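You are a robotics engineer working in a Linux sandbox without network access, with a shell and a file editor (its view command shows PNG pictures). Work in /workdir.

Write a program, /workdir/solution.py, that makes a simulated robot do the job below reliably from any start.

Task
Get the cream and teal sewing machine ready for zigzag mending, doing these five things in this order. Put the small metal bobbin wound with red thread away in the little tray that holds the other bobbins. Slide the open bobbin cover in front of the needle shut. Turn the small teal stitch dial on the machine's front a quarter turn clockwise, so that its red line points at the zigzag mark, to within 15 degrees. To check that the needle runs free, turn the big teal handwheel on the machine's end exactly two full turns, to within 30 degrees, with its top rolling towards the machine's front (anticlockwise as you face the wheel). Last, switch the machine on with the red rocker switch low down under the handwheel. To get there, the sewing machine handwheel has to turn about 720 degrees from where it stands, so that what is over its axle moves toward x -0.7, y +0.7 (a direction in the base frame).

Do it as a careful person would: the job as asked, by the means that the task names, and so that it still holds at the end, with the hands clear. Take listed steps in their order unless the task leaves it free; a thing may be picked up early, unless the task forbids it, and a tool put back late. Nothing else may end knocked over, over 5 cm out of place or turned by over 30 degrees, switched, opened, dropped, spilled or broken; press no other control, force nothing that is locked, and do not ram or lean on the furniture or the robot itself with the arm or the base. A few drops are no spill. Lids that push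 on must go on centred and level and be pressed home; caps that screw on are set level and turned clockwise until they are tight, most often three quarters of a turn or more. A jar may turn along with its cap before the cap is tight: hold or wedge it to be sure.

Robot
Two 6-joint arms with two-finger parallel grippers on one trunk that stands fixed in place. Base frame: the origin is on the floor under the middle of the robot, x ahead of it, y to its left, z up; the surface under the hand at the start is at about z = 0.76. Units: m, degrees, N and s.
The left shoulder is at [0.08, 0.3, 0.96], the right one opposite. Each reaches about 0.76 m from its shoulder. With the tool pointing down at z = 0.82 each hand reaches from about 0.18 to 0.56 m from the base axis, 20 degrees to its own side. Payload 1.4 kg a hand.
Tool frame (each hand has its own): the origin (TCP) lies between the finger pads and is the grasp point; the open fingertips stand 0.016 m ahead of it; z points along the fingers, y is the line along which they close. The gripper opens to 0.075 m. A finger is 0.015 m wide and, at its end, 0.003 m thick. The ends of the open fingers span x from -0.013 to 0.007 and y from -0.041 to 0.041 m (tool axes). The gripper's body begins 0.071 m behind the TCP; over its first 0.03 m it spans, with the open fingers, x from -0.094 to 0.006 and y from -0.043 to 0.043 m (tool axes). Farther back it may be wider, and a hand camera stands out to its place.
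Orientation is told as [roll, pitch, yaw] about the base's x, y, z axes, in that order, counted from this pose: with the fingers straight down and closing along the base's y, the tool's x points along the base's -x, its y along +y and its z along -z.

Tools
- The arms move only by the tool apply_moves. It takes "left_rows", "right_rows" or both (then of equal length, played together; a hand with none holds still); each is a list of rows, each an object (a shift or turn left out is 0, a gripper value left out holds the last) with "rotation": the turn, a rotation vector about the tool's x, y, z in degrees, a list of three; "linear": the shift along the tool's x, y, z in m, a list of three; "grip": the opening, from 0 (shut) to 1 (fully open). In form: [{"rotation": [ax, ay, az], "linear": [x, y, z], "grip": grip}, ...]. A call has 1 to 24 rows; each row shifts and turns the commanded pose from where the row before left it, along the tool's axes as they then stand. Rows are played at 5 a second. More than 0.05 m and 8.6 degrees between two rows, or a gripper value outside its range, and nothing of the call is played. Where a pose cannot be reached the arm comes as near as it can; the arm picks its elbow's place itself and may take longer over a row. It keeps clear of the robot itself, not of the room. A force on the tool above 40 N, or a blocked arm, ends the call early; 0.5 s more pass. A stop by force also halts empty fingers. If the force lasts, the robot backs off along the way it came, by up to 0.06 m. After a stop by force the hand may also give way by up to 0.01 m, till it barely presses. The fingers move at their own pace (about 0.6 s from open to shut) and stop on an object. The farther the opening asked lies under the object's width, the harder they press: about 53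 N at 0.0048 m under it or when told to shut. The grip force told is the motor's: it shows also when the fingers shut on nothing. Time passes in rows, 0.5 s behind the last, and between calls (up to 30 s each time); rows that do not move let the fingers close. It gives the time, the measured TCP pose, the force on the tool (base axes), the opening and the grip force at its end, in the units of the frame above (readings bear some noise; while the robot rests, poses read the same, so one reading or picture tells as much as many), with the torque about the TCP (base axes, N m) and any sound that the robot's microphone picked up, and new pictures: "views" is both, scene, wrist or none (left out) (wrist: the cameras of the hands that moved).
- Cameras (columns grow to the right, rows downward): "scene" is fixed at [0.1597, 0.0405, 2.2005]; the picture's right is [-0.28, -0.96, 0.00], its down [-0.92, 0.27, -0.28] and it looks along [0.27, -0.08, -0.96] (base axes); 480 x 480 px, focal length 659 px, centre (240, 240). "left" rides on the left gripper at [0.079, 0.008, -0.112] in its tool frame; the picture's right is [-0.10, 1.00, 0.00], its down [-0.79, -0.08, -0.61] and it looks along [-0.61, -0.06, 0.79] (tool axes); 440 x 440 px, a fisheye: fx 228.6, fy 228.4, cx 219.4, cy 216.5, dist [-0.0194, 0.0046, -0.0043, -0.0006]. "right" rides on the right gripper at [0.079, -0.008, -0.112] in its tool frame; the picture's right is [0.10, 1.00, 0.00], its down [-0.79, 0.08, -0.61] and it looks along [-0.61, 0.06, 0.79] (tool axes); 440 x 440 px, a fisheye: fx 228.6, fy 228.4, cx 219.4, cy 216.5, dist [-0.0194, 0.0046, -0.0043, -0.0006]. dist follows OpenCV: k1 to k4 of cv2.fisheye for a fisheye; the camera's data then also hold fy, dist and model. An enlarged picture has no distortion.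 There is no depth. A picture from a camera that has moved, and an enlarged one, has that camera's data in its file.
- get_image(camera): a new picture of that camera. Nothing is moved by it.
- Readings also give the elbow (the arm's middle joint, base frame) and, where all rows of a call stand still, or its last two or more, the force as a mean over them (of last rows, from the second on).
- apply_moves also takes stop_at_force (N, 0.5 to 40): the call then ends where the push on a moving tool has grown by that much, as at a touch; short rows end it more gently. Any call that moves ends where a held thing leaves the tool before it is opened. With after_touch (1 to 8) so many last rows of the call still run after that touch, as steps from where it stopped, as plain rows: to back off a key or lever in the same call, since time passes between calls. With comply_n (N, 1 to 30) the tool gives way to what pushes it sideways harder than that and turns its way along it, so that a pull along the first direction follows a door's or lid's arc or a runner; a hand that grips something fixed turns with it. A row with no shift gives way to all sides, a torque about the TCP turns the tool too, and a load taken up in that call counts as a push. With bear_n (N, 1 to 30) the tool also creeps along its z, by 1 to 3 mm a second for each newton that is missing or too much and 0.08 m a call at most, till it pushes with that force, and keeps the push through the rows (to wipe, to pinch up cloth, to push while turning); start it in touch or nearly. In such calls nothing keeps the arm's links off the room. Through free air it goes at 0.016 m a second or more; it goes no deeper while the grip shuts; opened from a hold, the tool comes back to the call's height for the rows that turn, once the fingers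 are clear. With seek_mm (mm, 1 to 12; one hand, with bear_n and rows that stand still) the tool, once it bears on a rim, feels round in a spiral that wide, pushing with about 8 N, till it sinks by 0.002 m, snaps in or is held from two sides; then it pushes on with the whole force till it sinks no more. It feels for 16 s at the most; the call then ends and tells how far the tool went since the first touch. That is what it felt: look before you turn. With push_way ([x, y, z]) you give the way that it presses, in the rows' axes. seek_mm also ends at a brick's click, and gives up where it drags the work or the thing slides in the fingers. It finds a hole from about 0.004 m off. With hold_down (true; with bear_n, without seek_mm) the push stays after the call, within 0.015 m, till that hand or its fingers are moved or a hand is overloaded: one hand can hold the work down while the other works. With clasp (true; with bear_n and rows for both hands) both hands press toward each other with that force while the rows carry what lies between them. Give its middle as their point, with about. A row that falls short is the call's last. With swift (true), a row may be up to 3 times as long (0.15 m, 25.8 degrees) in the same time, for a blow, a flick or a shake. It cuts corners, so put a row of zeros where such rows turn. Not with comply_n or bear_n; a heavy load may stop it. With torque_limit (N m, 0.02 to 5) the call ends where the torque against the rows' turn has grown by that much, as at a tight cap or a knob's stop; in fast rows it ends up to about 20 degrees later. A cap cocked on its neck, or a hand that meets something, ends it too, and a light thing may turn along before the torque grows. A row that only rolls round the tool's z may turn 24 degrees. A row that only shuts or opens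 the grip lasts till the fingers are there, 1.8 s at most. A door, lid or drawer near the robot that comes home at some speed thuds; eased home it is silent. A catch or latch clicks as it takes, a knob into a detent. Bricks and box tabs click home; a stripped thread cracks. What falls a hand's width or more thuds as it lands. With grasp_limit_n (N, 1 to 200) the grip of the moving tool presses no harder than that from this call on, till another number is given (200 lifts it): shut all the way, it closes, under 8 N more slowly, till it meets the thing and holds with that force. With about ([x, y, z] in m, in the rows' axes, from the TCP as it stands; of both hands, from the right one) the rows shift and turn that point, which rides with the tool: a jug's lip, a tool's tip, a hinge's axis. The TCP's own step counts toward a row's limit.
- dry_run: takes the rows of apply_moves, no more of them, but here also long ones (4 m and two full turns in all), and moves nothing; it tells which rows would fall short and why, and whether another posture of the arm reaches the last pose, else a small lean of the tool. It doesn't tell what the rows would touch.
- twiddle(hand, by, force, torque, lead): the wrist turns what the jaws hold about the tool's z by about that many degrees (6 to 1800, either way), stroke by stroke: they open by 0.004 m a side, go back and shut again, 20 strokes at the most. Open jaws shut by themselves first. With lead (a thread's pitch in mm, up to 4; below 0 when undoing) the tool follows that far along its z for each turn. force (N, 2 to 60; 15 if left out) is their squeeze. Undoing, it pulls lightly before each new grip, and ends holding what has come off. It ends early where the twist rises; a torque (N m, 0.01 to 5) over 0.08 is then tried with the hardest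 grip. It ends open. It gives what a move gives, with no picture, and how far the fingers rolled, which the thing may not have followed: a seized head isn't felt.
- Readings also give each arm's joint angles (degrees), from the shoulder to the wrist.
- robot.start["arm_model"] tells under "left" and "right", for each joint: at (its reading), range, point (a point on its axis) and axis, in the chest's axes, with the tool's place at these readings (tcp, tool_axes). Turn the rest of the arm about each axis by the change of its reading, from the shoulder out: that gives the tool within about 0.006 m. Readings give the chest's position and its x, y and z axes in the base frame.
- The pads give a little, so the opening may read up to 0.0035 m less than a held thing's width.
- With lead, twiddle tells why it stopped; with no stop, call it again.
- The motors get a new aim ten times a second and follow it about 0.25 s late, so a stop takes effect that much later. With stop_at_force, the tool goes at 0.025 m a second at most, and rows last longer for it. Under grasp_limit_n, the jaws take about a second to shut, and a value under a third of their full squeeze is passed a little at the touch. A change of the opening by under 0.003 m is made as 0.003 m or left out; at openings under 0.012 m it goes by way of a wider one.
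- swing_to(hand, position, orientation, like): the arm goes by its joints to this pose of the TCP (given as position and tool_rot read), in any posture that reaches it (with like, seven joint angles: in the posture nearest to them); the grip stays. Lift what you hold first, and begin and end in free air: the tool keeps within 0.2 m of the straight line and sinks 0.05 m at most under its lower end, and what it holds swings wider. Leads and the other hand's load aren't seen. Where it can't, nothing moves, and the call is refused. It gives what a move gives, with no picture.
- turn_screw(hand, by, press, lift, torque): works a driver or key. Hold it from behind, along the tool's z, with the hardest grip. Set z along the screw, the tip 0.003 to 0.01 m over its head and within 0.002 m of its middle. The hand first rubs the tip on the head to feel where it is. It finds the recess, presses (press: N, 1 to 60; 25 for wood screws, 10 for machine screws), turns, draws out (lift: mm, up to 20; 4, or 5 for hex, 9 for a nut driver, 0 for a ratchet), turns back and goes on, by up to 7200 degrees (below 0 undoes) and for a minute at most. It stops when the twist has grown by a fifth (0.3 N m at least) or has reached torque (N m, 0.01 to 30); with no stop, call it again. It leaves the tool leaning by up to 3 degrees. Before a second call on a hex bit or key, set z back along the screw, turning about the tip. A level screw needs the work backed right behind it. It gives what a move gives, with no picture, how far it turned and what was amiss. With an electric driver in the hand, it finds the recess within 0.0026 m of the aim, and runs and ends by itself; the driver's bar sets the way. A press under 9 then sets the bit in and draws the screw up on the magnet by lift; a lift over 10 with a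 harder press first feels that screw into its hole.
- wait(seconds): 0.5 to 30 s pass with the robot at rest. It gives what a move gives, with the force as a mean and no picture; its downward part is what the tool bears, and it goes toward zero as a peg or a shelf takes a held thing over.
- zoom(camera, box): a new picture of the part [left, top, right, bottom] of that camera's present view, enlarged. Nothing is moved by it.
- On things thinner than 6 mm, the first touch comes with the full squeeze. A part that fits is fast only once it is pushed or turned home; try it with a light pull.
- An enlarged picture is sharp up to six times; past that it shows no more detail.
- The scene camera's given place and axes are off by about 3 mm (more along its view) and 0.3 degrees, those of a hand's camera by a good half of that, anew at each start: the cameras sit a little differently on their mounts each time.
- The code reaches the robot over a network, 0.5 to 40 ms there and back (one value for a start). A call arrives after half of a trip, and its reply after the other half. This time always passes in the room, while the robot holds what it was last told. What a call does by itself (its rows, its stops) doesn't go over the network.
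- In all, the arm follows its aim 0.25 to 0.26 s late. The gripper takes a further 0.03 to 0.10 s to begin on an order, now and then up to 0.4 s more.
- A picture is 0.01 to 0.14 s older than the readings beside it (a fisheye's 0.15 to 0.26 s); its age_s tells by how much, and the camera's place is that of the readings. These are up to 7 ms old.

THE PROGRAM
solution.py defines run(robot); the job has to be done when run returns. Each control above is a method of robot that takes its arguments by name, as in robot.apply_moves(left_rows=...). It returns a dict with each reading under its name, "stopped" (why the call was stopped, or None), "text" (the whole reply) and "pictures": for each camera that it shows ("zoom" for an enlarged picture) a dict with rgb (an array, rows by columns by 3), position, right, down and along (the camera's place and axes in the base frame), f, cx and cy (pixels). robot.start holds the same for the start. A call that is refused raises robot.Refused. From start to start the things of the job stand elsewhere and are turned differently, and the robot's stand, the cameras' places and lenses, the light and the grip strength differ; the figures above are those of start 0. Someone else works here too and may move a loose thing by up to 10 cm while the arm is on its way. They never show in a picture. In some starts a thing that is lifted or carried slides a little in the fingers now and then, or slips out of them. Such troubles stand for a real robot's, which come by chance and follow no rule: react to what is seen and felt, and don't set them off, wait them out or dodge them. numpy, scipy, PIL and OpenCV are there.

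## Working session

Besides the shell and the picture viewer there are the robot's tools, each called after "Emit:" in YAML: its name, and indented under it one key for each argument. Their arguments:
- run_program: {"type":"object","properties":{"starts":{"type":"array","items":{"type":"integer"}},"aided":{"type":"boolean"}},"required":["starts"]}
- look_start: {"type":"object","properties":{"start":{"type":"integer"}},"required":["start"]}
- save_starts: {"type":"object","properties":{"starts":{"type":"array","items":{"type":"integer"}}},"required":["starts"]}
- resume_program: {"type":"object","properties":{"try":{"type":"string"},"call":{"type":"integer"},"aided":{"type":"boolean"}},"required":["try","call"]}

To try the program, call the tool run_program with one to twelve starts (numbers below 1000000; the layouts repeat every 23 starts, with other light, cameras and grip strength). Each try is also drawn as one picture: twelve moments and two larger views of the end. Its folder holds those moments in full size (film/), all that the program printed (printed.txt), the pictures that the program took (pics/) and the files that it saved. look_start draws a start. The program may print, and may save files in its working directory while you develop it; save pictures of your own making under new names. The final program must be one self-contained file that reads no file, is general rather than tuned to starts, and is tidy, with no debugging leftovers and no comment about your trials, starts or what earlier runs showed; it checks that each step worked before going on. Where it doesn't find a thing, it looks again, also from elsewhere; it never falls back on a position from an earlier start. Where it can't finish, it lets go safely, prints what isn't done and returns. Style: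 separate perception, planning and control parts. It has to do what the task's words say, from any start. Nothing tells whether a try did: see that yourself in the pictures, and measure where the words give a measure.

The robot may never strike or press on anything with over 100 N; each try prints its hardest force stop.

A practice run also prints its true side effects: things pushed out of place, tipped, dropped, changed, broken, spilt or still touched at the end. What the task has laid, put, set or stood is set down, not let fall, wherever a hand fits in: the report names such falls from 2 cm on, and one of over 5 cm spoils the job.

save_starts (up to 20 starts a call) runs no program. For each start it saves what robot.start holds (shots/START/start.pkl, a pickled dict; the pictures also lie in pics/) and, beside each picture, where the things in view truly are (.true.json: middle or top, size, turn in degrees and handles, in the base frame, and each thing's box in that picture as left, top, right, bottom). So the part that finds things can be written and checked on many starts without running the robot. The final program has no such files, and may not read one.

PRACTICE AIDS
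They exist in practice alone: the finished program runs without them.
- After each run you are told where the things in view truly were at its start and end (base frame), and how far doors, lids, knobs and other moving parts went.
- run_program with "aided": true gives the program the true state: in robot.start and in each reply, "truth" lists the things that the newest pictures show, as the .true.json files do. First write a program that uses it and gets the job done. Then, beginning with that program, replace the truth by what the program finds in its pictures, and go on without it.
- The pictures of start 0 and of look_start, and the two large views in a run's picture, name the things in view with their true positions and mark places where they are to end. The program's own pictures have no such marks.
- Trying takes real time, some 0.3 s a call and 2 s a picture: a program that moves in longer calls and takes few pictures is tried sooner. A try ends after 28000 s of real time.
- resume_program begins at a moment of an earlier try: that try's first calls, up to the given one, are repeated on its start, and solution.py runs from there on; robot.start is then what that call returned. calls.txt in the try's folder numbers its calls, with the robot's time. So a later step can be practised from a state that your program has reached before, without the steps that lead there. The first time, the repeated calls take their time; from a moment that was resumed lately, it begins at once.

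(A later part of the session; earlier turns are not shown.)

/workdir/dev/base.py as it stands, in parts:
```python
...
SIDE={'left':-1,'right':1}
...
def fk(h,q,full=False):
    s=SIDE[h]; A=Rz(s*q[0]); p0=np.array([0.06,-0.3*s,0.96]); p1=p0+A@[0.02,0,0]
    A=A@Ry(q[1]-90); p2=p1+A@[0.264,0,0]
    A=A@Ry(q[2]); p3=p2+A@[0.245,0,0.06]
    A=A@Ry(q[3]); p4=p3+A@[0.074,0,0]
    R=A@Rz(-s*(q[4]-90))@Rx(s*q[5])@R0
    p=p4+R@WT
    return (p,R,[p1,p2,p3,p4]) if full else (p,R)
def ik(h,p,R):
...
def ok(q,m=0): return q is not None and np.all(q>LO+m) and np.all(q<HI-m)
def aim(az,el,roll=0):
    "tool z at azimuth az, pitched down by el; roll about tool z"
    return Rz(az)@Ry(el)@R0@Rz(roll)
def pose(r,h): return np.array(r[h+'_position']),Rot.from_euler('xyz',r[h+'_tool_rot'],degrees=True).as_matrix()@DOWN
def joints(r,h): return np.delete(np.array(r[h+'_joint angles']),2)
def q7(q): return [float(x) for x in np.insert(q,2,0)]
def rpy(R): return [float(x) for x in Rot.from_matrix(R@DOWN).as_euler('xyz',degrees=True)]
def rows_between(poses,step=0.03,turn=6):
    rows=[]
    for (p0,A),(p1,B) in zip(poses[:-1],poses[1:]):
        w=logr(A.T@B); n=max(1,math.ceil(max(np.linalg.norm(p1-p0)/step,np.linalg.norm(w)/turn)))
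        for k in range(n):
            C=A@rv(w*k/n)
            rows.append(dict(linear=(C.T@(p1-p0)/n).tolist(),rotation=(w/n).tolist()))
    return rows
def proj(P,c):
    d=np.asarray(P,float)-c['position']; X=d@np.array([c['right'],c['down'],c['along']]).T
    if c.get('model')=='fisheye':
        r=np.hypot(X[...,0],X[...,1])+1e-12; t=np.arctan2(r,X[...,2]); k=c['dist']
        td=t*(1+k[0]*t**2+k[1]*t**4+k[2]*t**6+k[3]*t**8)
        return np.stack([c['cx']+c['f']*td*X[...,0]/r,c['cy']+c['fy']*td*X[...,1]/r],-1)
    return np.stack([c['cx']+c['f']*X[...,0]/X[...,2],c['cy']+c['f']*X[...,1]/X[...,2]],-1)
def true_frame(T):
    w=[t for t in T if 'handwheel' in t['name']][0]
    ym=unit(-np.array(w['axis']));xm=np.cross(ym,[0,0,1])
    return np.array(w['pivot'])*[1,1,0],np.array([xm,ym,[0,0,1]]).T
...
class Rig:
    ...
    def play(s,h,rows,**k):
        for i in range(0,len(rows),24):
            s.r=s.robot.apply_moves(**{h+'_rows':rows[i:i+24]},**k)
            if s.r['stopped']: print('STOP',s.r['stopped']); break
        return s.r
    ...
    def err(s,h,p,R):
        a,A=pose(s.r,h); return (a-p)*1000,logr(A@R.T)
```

View /workdir/view/a.png

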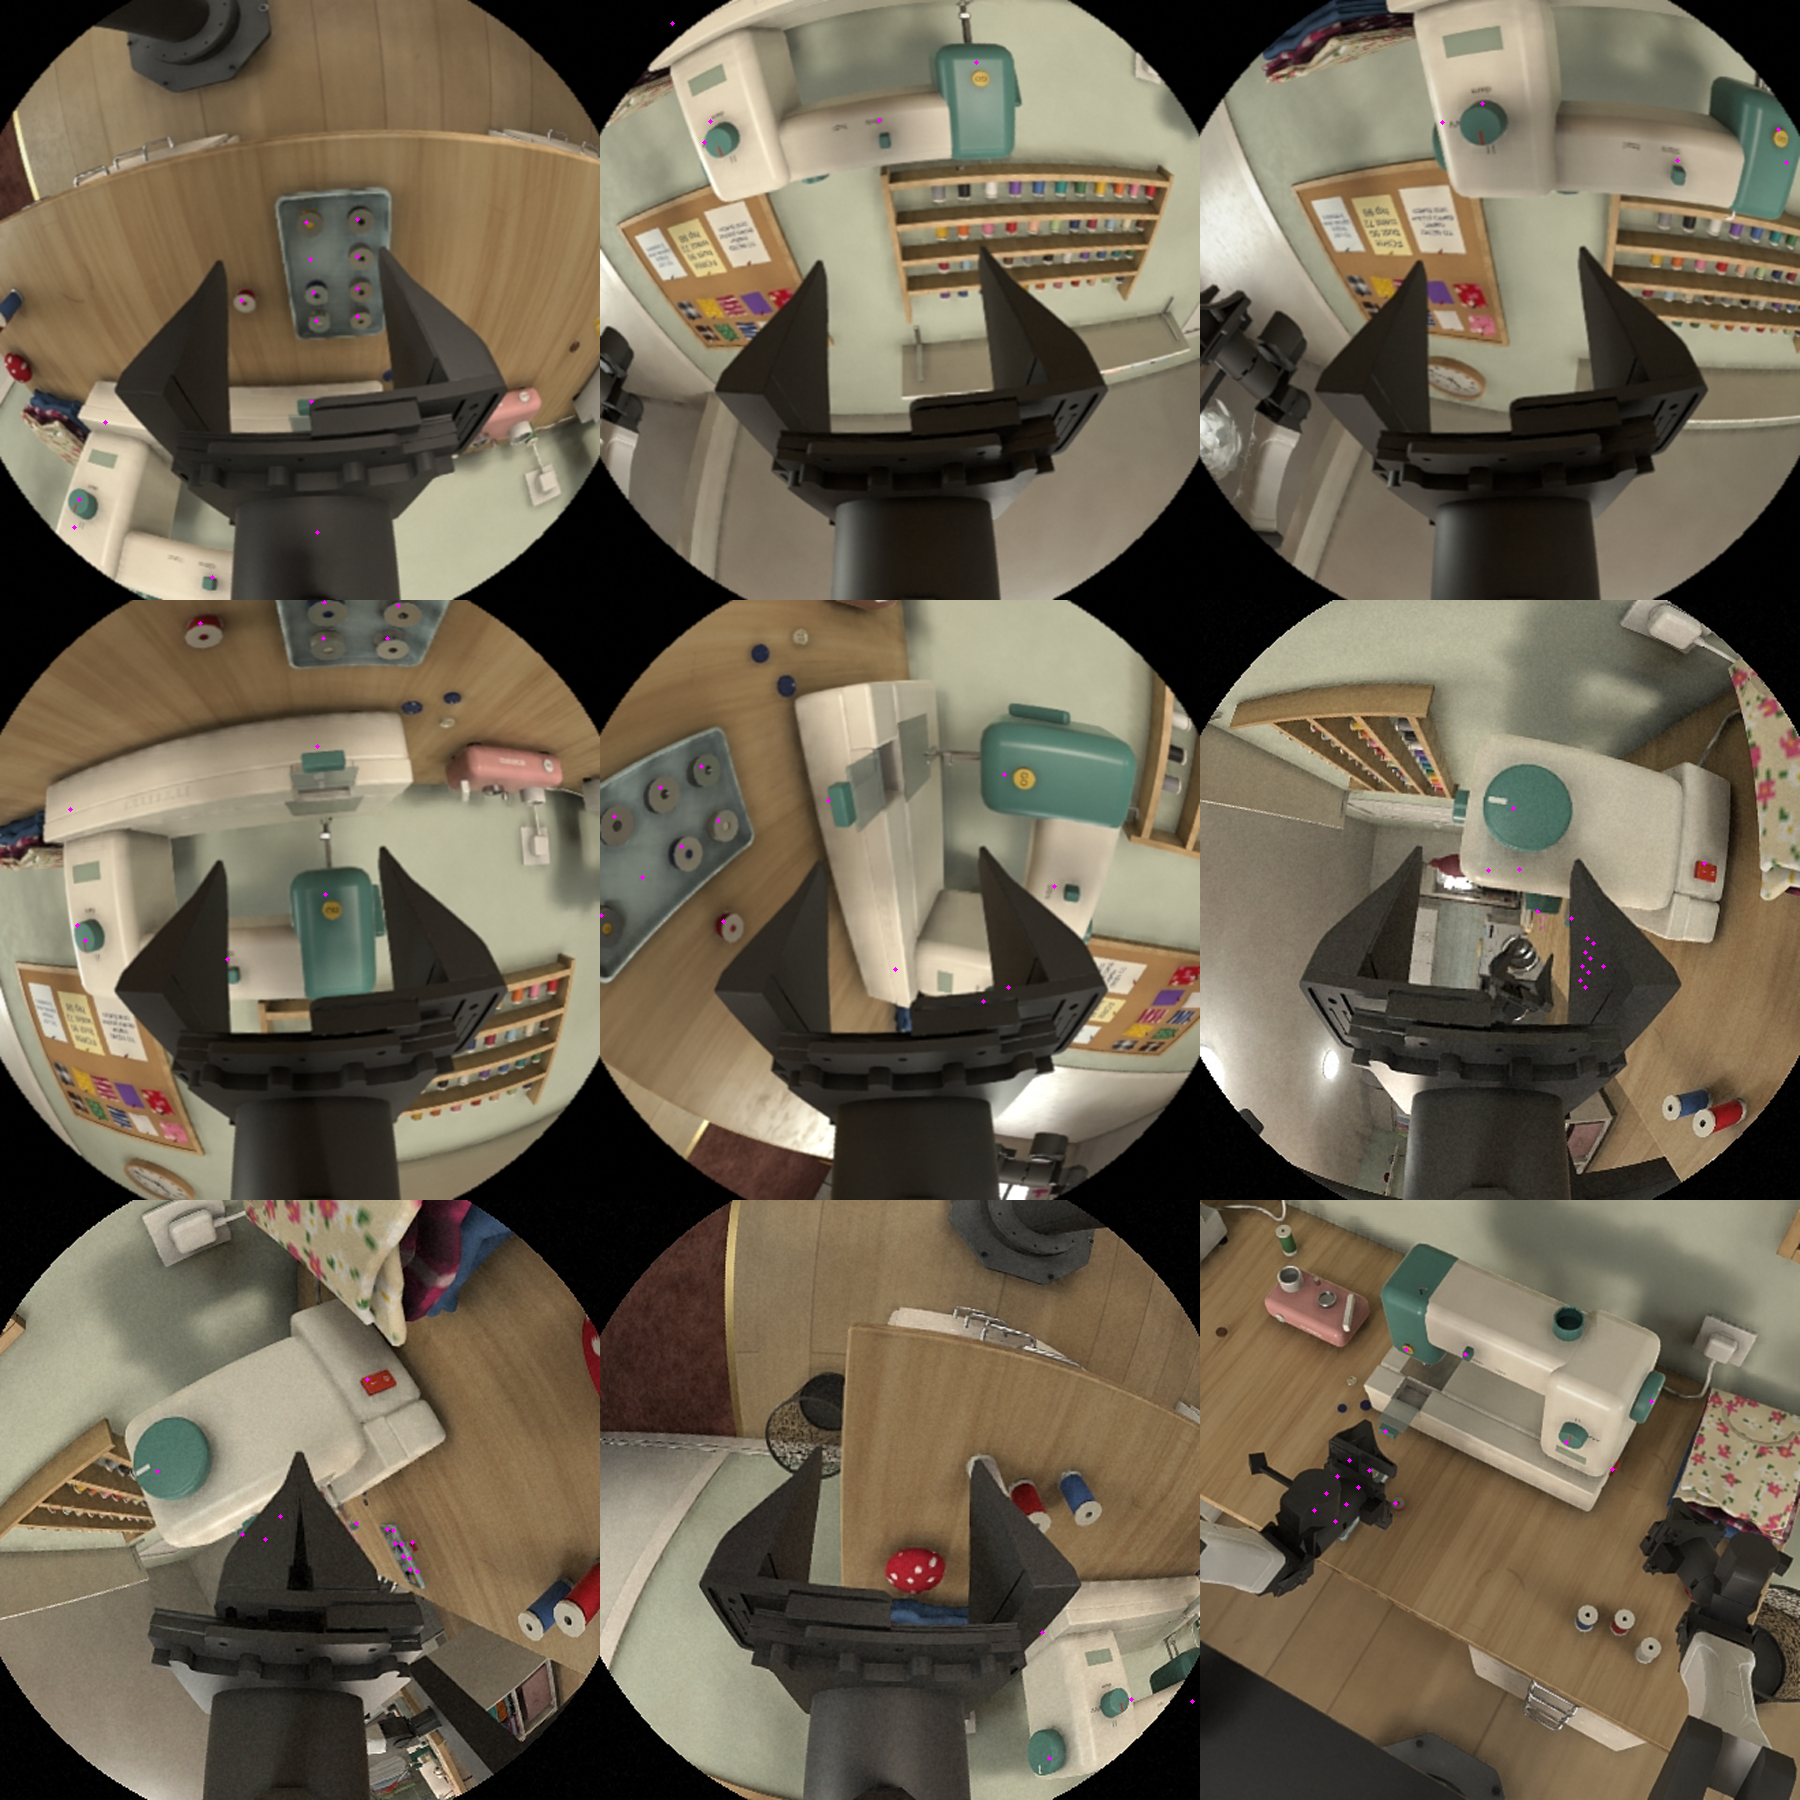

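```bash
cd /workdir; cat > dev/e3.py <<'E'
def run(robot):
    g=Rig(robot); o,M=true_frame(robot.start['truth']); log=[]; lag=[]
    S=robot.start['pictures']['scene']
    cmd={h:pose(g.r,h) for h in SIDE}
    def rd(): return {k:v for k,v in g.r.items() if k not in('pictures','arm_model')}
    def zoom(cam,c,P,half):
        u=proj(o+M@P,c); n=c['rgb'].shape[0]; u=np.clip(u,half,n-half)
        return robot.zoom(camera=cam,box=[int(u[0]-half),int(u[1]-half),int(u[0]+half),int(u[1]+half)])['pictures']['zoom']
    def swing(h,q):
        p,R=fk(h,q); q0=joints(g.r,h)
        g.r=robot.swing_to(hand=h,position=p.tolist(),orientation=rpy(R),like=q7(q))
        print('swing',g.r['clock'],g.r['stopped'],(q-q0).round(0),(joints(g.r,h)-q).round(2),g.err(h,p,R))
        cmd[h]=(p,R)
    def jm(h,q):
        q0=ik(h,*cmd[h]); n=max(1,int(np.abs(q-q0).max()/3)+1)
        g.play(h,rows_between([fk(h,q0+(q-q0)*i/n) for i in range(n+1)],0.045,8)+[dict(linear=[0,0,0])])
        cmd[h]=fk(h,q)
        print('jm',h,g.r['clock'],g.r['stopped'],(q-q0).round(0),(joints(g.r,h)-q).round(2),g.err(h,*cmd[h])[0].round(1))
        lag.append((h,q0,q,ik(h,*pose(g.r,h))))
    g.r=robot.apply_moves(right_rows=[dict(linear=[0,0,-0.025])]*4,left_rows=[dict(linear=[0,0,-0.025])]*4)
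    for h in SIDE: swing(h,ik(h,np.array([0.30,-0.36*SIDE[h],1.02]),aim(0,60)))
    pics=[robot.get_image(camera='scene')['pictures']['scene'],zoom('scene',S,[-0.08,0.2,0.9],150)]
    for P in [(-.08,.057,.96),(0,-.012,1.0),(0,.33,1.0),(-.14,.34,.834),(-.25,.34,.77),(0,.13,1.06)]: pics.append(zoom('scene',S,P,42))
    log.append(dict(cam='scene',pics=pics,r=rd()))
    b=[t for t in robot.start['truth'] if t['name']=='bobbin'][0]; B=M.T@(np.array(b['centre'])-o)
    a0=np.degrees(np.arctan2(M[1,0],M[0,0]))
    views=[('left',B+[0,0,.10],-a0-10,55,0,B),('left',B+[0,0,.045],-a0-10,55,0,B),('left',(-.25,.36,.83),-a0,50,0,(-.25,.37,.77)),
           ('left',(-.22,.35,.90),-a0*.6,30,60,(-.146,.34,.834)),('left',(-.19,.35,.86),-a0*.6,25,80,(-.146,.34,.834)),('left',(-.25,.2,.98),-10,10,0,(-.06,.33,.98)),
           ('left',(-.2,.06,.98),0,5,-45,(-.08,.057,.96)),('left',(-.125,.057,.97),0,5,45,(-.08,.057,.96)),
           ('right',(-.08,-.12,1.0),55,0,-90,(0,-.02,1.0)),('right',(-.02,-.06,1.0),55,0,-90,(0,-.02,1.0)),('right',(-.06,-.08,.9),55,20,-100,(-.02,0,.805))]
    for h,P,az,el,roll,Z in views:
        R=M@aim(az,el,roll); p=o+M@P-R@[0,0,.016]; q=ik(h,p,R)
        if not ok(q,2): print('skip',P,q); continue
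        if h=='right' and log[-1]['cam']=='left': 
            jm('left',ik('left',o+M@[-.25,.15,1.0],M@aim(0,10,0))); jm('left',ik('left',np.array([0.30,0.36,1.02]),aim(0,60)))
        jm(h,q)
        c=robot.get_image(camera=h)['pictures'][h]
        log.append(dict(cam=h,pics=[c,zoom(h,c,Z,75)],r=rd()))
    pickle.dump(dict(o=o,M=M,B=B,log=log,lag=lag),open('log.pkl','wb'))
E
cat dev/base.py dev/e3.py > solution.py
```

```text
(no output)
```

Emit:
run_program:
  starts: [21,4,9]
  aided: true

```text
start 21: the program ran to its end; ended at 61 s after 47 calls; force stops 0; side effects: none; picture: runs/006_start21/film.png
truly, at the start (base frame, m): bobbin middle [0.443, 0.195, 0.766], turned 89.0 degrees; bobbin tray top [0.42, 0.32, 0.763], turned 180.0 degrees; sewing machine bobbin cover middle [0.543, 0.29, 0.837], slid to 0.042 (shut 0.0, open 0.042); sewing machine stitch dial middle [0.59, 0.007, 0.96], turned to 0.0 degrees (shut 0.0, open 180.0); sewing machine handwheel middle [0.67, -0.062, 1.0], turned to -0.0 degrees (shut 0.0, open 360.0); sewing machine power switch middle [0.65, -0.054, 0.805], turned to -7.0 degrees (shut -7.0, open 7.0); bobbin middle [0.369, 0.3, 0.77], turned 90.0 degrees; bobbin middle [0.403, 0.34, 0.77], turned 90.0 degrees; bobbin middle [0.437, 0.3, 0.77], turned 90.0 degrees; bobbin middle [0.369, 0.34, 0.77], turned 90.0 degrees; bobbin tray middle [0.42, 0.32, 0.766], turned 180.0 degrees; thread spool middle [0.412, -0.22, 0.786], turned -180.0 degrees; bobbin middle [0.437, 0.34, 0.77], turned 90.0 degrees; bobbin middle [0.471, 0.3, 0.77], turned 90.0 degrees; bobbin middle [0.471, 0.34, 0.77], turned 90.0 degrees; thread spool middle [0.432, -0.17, 0.786], turned -180.0 degrees
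truly, at the end (base frame, m): bobbin middle [0.443, 0.195, 0.766], turned 89.0 degrees; bobbin tray top [0.42, 0.32, 0.763], turned 180.0 degrees; sewing machine bobbin cover middle [0.543, 0.29, 0.837], slid to 0.042 (shut 0.0, open 0.042); sewing machine stitch dial middle [0.59, 0.007, 0.96], turned to 0.0 degrees (shut 0.0, open 180.0); sewing machine handwheel middle [0.67, -0.062, 1.0], turned to -0.0 degrees (shut 0.0, open 360.0); sewing machine power switch middle [0.65, -0.054, 0.805], turned to -7.0 degrees (shut -7.0, open 7.0); folded top middle [0.749, -0.232, 0.836], turned -84.0 degrees; folded shirt middle [0.748, -0.238, 0.813], turned -83.0 degrees; bobbin middle [0.369, 0.34, 0.77], turned 90.0 degrees; sewing machine plug middle [0.889, -0.12, 0.89], turned -90.0 degrees; folded jeans middle [0.744, -0.234, 0.78], turned -85.0 degrees; bobbin middle [0.369, 0.3, 0.77], turned 90.0 degrees; pin cushion middle [0.552, -0.258, 0.78]; bobbin middle [0.403, 0.34, 0.77], turned 90.0 degrees; sewing machine middle [0.67, 0.16, 0.915], turned -90.0 degrees; bobbin middle [0.437, 0.34, 0.77], turned 90.0 degrees
truly, parts that move: sewing machine bobbin cover slides from 0 (shut) to 42 (open) mm: 42 at the start, 42 to 42 on the way, 42 at the end; sewing machine stitch dial turns from 0 (shut) to 180 (open) degrees: 0 at the start, 0 to 0 on the way, 0 at the end; sewing machine handwheel turns from 0 (shut) to 360 (open) degrees: -0 at the start, -0 to -0 on the way, -0 at the end; sewing machine power switch turns from -7 (shut) to 7 (open) degrees: -7 at the start, -7 to -7 on the way, -7 at the end; sewing machine start button slides from 0 (shut) to 2 (open) mm: -0 at the start, -0 to -0 on the way, -0 at the end; sewing machine speed slider slides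 from 0 (shut) to 50 (open) mm: 0 at the start, 0 to 0 on the way, 0 at the end; sewing machine needle bar slides from 0 (shut) to 11 (open) mm: 0 at the start, 0 to 0 on the way, 0 at the end; sewing machine presser foot slides from 0 (shut) to 12 (open) mm: 12 at the start, 12 to 12 on the way, 12 at the end
swing 2.6 None [-17. -47.  42. -24.  -9. -15.] [ 0.11  0.39 -0.36 -0.04  0.26  0.02] (array([1.6, 0.5, 0.5]), array([ 0.1734,  0.0998, -0.0002]))
swing 3.9 None [-18. -47.  41. -24.  -9. -15.] [ 0.31  0.59 -0.46  0.26  0.16  0.12] (array([1. , 0.4, 0.2]), array([0.0868, 0.4   , 0.0497]))
jm left 7.8 None [ 34.  32.   7. -45.  12.  20.] [-0.14 -0.55 -0.34  0.33 -0.29 -0.18] [ 1.2 -0.1  4.6]
jm left 9.6 None [  0.   7.   6. -13.   0.   0.] [-0.14 -0.95  0.27  0.11 -0.29 -0.18] [0.1 0.2 4.4]
jm left 11.8 None [-19. -12.  13.  -6.  -5.  -7.] [-0.03  0.24 -0.21  0.35  0.13  0.29] [-0.5 -0.1 -1.1]
jm left 16.2 None [ 11.  -9.  11. -22.   9. -54.] [-0.21  0.46 -0.4   0.24 -0.21  0.32] [ 1.1  0.3 -1.3]
jm left 19.0 None [  1.  22.   2. -30.   1. -20.] [-0.13 -0.34 -0.51  1.04 -0.13  0.44] [1.7 0.3 1. ]
jm left 25.8 None [ 23. -35.   1.  19.  13.  80.] [-0.31  0.27 -0.11 -0.45 -0.26 -0.16] [1.6 0.6 0.9]
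jm left 29.8 None [ 16.  33. -23. -13.  26.  47.] [-0.35 -0.55  0.25  0.72 -0.4  -0.38] [ 0.1  2.3 -0.4]
jm left 37.3 None [ -2.  18. -26.   8.  -2. -90.] [ 0.06 -0.49  0.1   0.13 -0.01  0.33] [-0.7 -0.   2.8]
jm left 41.5 None [ -2. -39.  34.  11.  -3.  49.] [ 0.05  0.84 -0.69 -0.22  0.1  -0.27] [ 2.7 -2.1  0.3]
jm left 48.9 None [-62. -18. -25.  90. -52. -25.] [ 0.21  0.59  0.24 -0.34  0.06  0.52] [ 1.4 -0.6 -3.3]
jm right 58.4 None [  18.   52.    8. -121.  -46.  -75.] [-0.17 -0.29 -0.35 -0.26  0.43  0.7 ] [ 2.1 -2.8  4.8]
jm right 60.5 None [  7.  10. -19.   8.   7.   0.] [-0.04 -0.66  0.29 -0.13 -0.04  0.2 ] [-1.2 -0.9  4.4]
skip (-0.06, -0.08, 0.9) [   7.199    36.6662  113.0588  -31.2736   45.8819 -120.6669]

start 4: the program ran to its end; ended at 65 s after 52 calls; force stops 0; side effects: none; picture: runs/006_start4/film.png
truly, at the start (base frame, m): bobbin middle [0.6, 0.107, 0.766], turned -54.0 degrees; bobbin tray top [0.665, 0.212, 0.763], turned 135.0 degrees; sewing machine bobbin cover middle [0.73, 0.104, 0.837], slid to 0.042 (shut 0.0, open 0.042); sewing machine stitch dial middle [0.563, -0.129, 0.96], turned to 0.0 degrees (shut 0.0, open 180.0); sewing machine handwheel middle [0.572, -0.234, 1.0], turned to -0.0 degrees (shut 0.0, open 360.0); sewing machine power switch middle [0.563, -0.215, 0.805], turned to -7.0 degrees (shut -7.0, open 7.0); pin cushion middle [0.349, -0.29, 0.78]; folded top middle [0.507, -0.411, 0.836], turned -129.0 degrees; folded shirt middle [0.502, -0.414, 0.813], turned -128.0 degrees; folded jeans middle [0.502, -0.409, 0.78], turned -130.0 degrees; thread spool middle [0.327, -0.143, 0.786], turned 135.0 degrees; thread spool middle [0.277, -0.164, 0.786], turned 135.0 degrees; thread spool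 middle [0.348, -0.093, 0.786], turned 135.0 degrees; bobbin middle [0.614, 0.234, 0.77], turned 45.0 degrees; bobbin middle [0.643, 0.262, 0.77], turned 45.0 degrees; sewing desk right top drawer middle [0.413, -0.173, 0.623], slid to 0.0 (shut 0.0, open 0.343)
truly, at the end (base frame, m): bobbin middle [0.6, 0.107, 0.766], turned -54.0 degrees; bobbin tray top [0.665, 0.212, 0.763], turned 135.0 degrees; sewing machine bobbin cover middle [0.73, 0.104, 0.837], slid to 0.042 (shut 0.0, open 0.042); sewing machine stitch dial middle [0.563, -0.129, 0.96], turned to 0.0 degrees (shut 0.0, open 180.0); sewing machine handwheel middle [0.572, -0.234, 1.0], turned to -0.0 degrees (shut 0.0, open 360.0); sewing machine power switch middle [0.563, -0.215, 0.805], turned to -7.0 degrees (shut -7.0, open 7.0); pin cushion middle [0.349, -0.29, 0.78]; folded top middle [0.507, -0.411, 0.836], turned -129.0 degrees; folded shirt middle [0.502, -0.414, 0.813], turned -128.0 degrees; folded jeans middle [0.502, -0.409, 0.78], turned -130.0 degrees; thread spool middle [0.327, -0.143, 0.786], turned 135.0 degrees; thread spool middle [0.348, -0.093, 0.786], turned 135.0 degrees; thread spool middle [0.277, -0.164, 0.786], turned 135.0 degrees; sewing machine cord middle [0.685, -0.367, 0.788]; sewing machine plug middle [0.685, -0.43, 0.89], turned -135.0 degrees; sewing machine middle [0.728, -0.078, 0.915], turned -135.0 degrees
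truly, parts that move: sewing machine bobbin cover slides from 0 (shut) to 42 (open) mm: 42 at the start, 42 to 42 on the way, 42 at the end; sewing machine stitch dial turns from 0 (shut) to 180 (open) degrees: 0 at the start, 0 to 0 on the way, 0 at the end; sewing machine handwheel turns from 0 (shut) to 360 (open) degrees: -0 at the start, -0 to -0 on the way, -0 at the end; sewing machine power switch turns from -7 (shut) to 7 (open) degrees: -7 at the start, -7 to -7 on the way, -7 at the end; sewing desk right top drawer slides from 0 (shut) to 343 (open) mm: 0 at the start, 0 to 0 on the way, 0 at the end; sewing machine start button slides from 0 (shut) to 2 (open) mm: -0 at the start, -0 to -0 on the way, -0 at the end; sewing machine speed slider slides from 0 (shut) to 50 (open) mm: 0 at the start, 0 to 0 on the way, 0 at the end
swing 2.6 None [-17. -47.  41. -24.  -9. -15.] [-0.09  0.49 -0.36  0.16  0.26  0.22] (array([0.8, 1.2, 0.2]), array([-0.0007,  0.2   ,  0.4   ]))
swing 3.9 None [-18. -47.  41. -23.  -9. -15.] [ 0.01  0.79 -0.56  0.46  0.06  0.12] (array([ 0.5, -0.2, -0.8]), array([ 0.1756,  0.6995, -0.2011]))
jm left 10.2 None [ 38.  70. -51. -25.  15.  24.] [-0.07 -0.78  0.52  0.17 -0.07 -0.12] [-1.9  0.7  3.9]
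jm left 11.8 None [  0.   3.   7. -10.   0.   0.] [-0.07 -0.7  -0.64  0.54 -0.07 -0.02] [ 2.4 -0.7  9.1]
jm left 13.3 None [-11.   2.  -6.  -1.   0.  -1.] [ 0.17 -1.07  1.37 -0.47  0.02  0.17] [-3.3 -1.1  2.5]
jm left 19.5 None [  3. -14.  27. -34. -10. -70.] [ 0.02  0.98 -0.24  0.2   0.27  0.36] [-0.3  0.7 -9.3]
jm left 21.7 None [  2.  10.   1. -16.   2. -19.] [-0.1  -0.74 -0.44  0.67 -0.07  0.26] [2.1 0.8 8.2]
jm left 27.9 None [ -6. -30.  24.  -5. -43.  71.] [ 0.15  0.71 -0.42  0.27  0.19 -0.3 ] [ 1.3 -0.9 -4.8]
jm left 32.3 None [ 22.   1.   9. -20.  31.  54.] [-0.06 -0.35 -0.67  0.68 -0.11 -0.5 ] [ 1.7 -0.8  5. ]
jm left 39.6 None [ 11.  13. -17.   5.  11. -89.] [-0.16 -0.68  0.49 -0.22 -0.07  0.35] [-0.8  1.7  3.7]
jm left 43.2 None [-21. -21.  14.  13. -20.  41.] [ 0.31  0.81 -0.66 -0.24  0.53 -0.36] [ 3.1 -2.7 -1.1]
jm left 50.7 None [-38. -34.  -8.  92.  15. -11.] [ 0.01  0.19  0.44 -0.04 -0.44  0.02] [-0.9 -1.5 -3.2]
jm right 60.9 None [  34.   20.   53. -134.   15.  -75.] [-0.19 -0.21 -0.38  0.49 -0.19  0.4 ] [ 1.4 -0.2  1.4]
jm right 63.1 None [ -5.  15. -18.   3.  -5.   0.] [ 0.36 -0.49  0.52 -0.63  0.66  0.3 ] [-2.6  1.   2.8]
jm right 64.7 None [ 5.  2.  7. 11.  4. -8.] [ 0.07 -0.43  0.23 -0.73 -0.03  0.52] [0.  0.7 4.2]

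start 9: the program ran to its end; ended at 59 s after 47 calls; force stops 0; side effects: none; picture: runs/006_start9/film.png
truly, at the start (base frame, m): bobbin middle [0.544, 0.181, 0.766], turned -101.0 degrees; bobbin tray top [0.52, 0.32, 0.763], turned 180.0 degrees; sewing machine bobbin cover middle [0.643, 0.29, 0.837], slid to 0.042 (shut 0.0, open 0.042); sewing machine stitch dial middle [0.69, 0.007, 0.96], turned to 0.0 degrees (shut 0.0, open 180.0); sewing machine handwheel middle [0.77, -0.062, 1.0], turned to -0.0 degrees (shut 0.0, open 360.0); sewing machine power switch middle [0.75, -0.054, 0.805], turned to -7.0 degrees (shut -7.0, open 7.0); bobbin middle [0.469, 0.3, 0.77], turned 90.0 degrees; bobbin middle [0.469, 0.34, 0.77], turned 90.0 degrees; bobbin middle [0.503, 0.34, 0.77], turned 90.0 degrees; thread spool middle [0.512, -0.22, 0.786], turned -180.0 degrees; bobbin tray middle [0.52, 0.32, 0.766], turned 180.0 degrees; bobbin middle [0.537, 0.3, 0.77], turned 90.0 degrees; bobbin middle [0.537, 0.34, 0.77], turned 90.0 degrees; bobbin middle [0.571, 0.3, 0.77], turned 90.0 degrees; thread spool middle [0.532, -0.17, 0.786], turned -180.0 degrees; bobbin middle [0.571, 0.34, 0.77], turned 90.0 degrees
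truly, at the end (base frame, m): bobbin middle [0.544, 0.181, 0.766], turned -101.0 degrees; bobbin tray top [0.52, 0.32, 0.763], turned 180.0 degrees; sewing machine bobbin cover middle [0.643, 0.29, 0.837], slid to 0.042 (shut 0.0, open 0.042); sewing machine stitch dial middle [0.69, 0.007, 0.96], turned to 0.0 degrees (shut 0.0, open 180.0); sewing machine handwheel middle [0.77, -0.062, 1.0], turned to -0.0 degrees (shut 0.0, open 360.0); sewing machine power switch middle [0.75, -0.054, 0.805], turned to -7.0 degrees (shut -7.0, open 7.0); folded top middle [0.849, -0.232, 0.836], turned -84.0 degrees; folded shirt middle [0.848, -0.238, 0.813], turned -83.0 degrees; sewing machine plug middle [0.989, -0.12, 0.89], turned -90.0 degrees; folded jeans middle [0.844, -0.234, 0.78], turned -85.0 degrees; pin cushion middle [0.652, -0.258, 0.78]; sewing machine middle [0.77, 0.16, 0.915], turned -90.0 degrees; sewing machine cord middle [0.944, -0.075, 0.788]; bobbin middle [0.469, 0.34, 0.77], turned 90.0 degrees; bobbin middle [0.469, 0.3, 0.77], turned 90.0 degrees; thread spool middle [0.532, -0.17, 0.786], turned -180.0 degrees
truly, parts that move: sewing machine bobbin cover slides from 0 (shut) to 42 (open) mm: 42 at the start, 42 to 42 on the way, 42 at the end; sewing machine stitch dial turns from 0 (shut) to 180 (open) degrees: 0 at the start, 0 to 0 on the way, 0 at the end; sewing machine handwheel turns from 0 (shut) to 360 (open) degrees: -0 at the start, -0 to -0 on the way, -0 at the end; sewing machine power switch turns from -7 (shut) to 7 (open) degrees: -7 at the start, -7 to -7 on the way, -7 at the end; sewing machine start button slides from 0 (shut) to 2 (open) mm: -0 at the start, -0 to -0 on the way, -0 at the end; sewing machine speed slider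 slides from 0 (shut) to 50 (open) mm: 0 at the start, 0 to 0 on the way, 0 at the end; sewing machine needle bar slides from 0 (shut) to 11 (open) mm: 0 at the start, 0 to 0 on the way, 0 at the end; sewing machine presser foot slides from 0 (shut) to 12 (open) mm: 12 at the start, 12 to 12 on the way, 12 at the end
swing 2.6 None [-18. -47.  42. -24.  -9. -15.] [ 0.11  0.59 -0.46  0.36  0.46  0.22] (array([ 0.5,  0.9, -0.5]), array([0.0859, 0.5002, 0.2496]))
swing 3.8 None [-17. -47.  41. -23.  -8. -15.] [ 0.41  0.39 -0.46  0.36  0.56  0.52] (array([0.4, 0.3, 0.2]), array([-0.0855,  0.5002, -0.3496]))
jm left 8.3 None [ 32.  52. -21. -37.  11.  19.] [-0.12 -0.81  0.88  0.25 -0.43 -0.02] [-4.3  1.5  1.1]
jm left 9.9 None [  0.   5.   5. -11.   0.   0.] [-0.02 -0.62 -0.54  0.49 -0.33 -0.02] [ 2.2 -1.5  7.4]
jm left 11.8 None [-16. -12.  17. -10.  -4.  -5.] [-0.08  0.84 -0.56  0.6   0.08  0.17] [-0.3  0.4 -4.3]
jm left 16.4 None [  8.  -8.  13. -25.   6. -56.] [-0.14  0.7  -0.51  0.66 -0.09  0.32] [ 0.6  0.5 -4.2]
jm left 18.5 None [  1.  15.   0. -20.   1. -20.] [-0.1  -0.7  -0.17  0.51 -0.15  0.17] [1.4 0.1 5. ]
jm left 25.2 None [ 16. -26.   7.   4.   6.  79.] [-0.25  0.58 -0.32 -0.29 -0.16 -0.1 ] [ 2.6  0.5 -1. ]
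jm left 29.2 None [ 16.  24. -24.  -4.  26.  47.] [-0.12 -0.67  0.6   0.54 -0.35 -0.3 ] [-2.   1.8 -0.4]
jm left 36.4 None [  1.  20. -32.  13.   1. -90.] [-0.19 -0.86  0.72 -0.35 -0.12  0.42] [-0.6  2.   4.9]
jm left 40.4 None [ -5. -37.  42.  -0.  -6.  48.] [ 0.45  0.65 -0.39  0.02  0.32 -0.32] [ 0.2 -3.6 -2.6]
jm left 48.0 None [-50. -34.  -7.  91. -41. -21.] [ 0.31  0.29  0.54 -0.54  0.26  0.32] [ 0.9 -0.4 -3.9]
jm right 56.4 None [  18.   68.  -22. -107.  -46.  -75.] [-0.19 -0.74  0.5   0.44  0.41  0.3 ] [-0.7 -2.8  1.8]
jm right 59.0 None [  6.  13. -26.  13.   6.   0.] [-0.14 -0.84  0.56 -0.42 -0.14  0.5 ] [-1.5 -1.3  6.6]
skip (-0.06, -0.08, 0.9) [   5.8112   53.9005   79.4027  -14.1899   44.6655 -121.6074]
```

```bash
cd /workdir; cat > dev/t_show.py <<'E'
import sys; sys.path.insert(0,'dev')
from base import *
from PIL import Image
D=pickle.load(open(sys.argv[1]+'/log.pkl','rb'))
ims=[cv2.resize(c['rgb'],(360,360),interpolation=cv2.INTER_AREA) for e in D['log'] for c in e['pics']]
while len(ims)%6: ims.append(ims[0]*0)
Image.fromarray(np.vstack([np.hstack(ims[i:i+6]) for i in range(0,len(ims),6)])).save('view/a.png')
E
python3 dev/t_show.py runs/006_start4
```

```text
(no output)
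```

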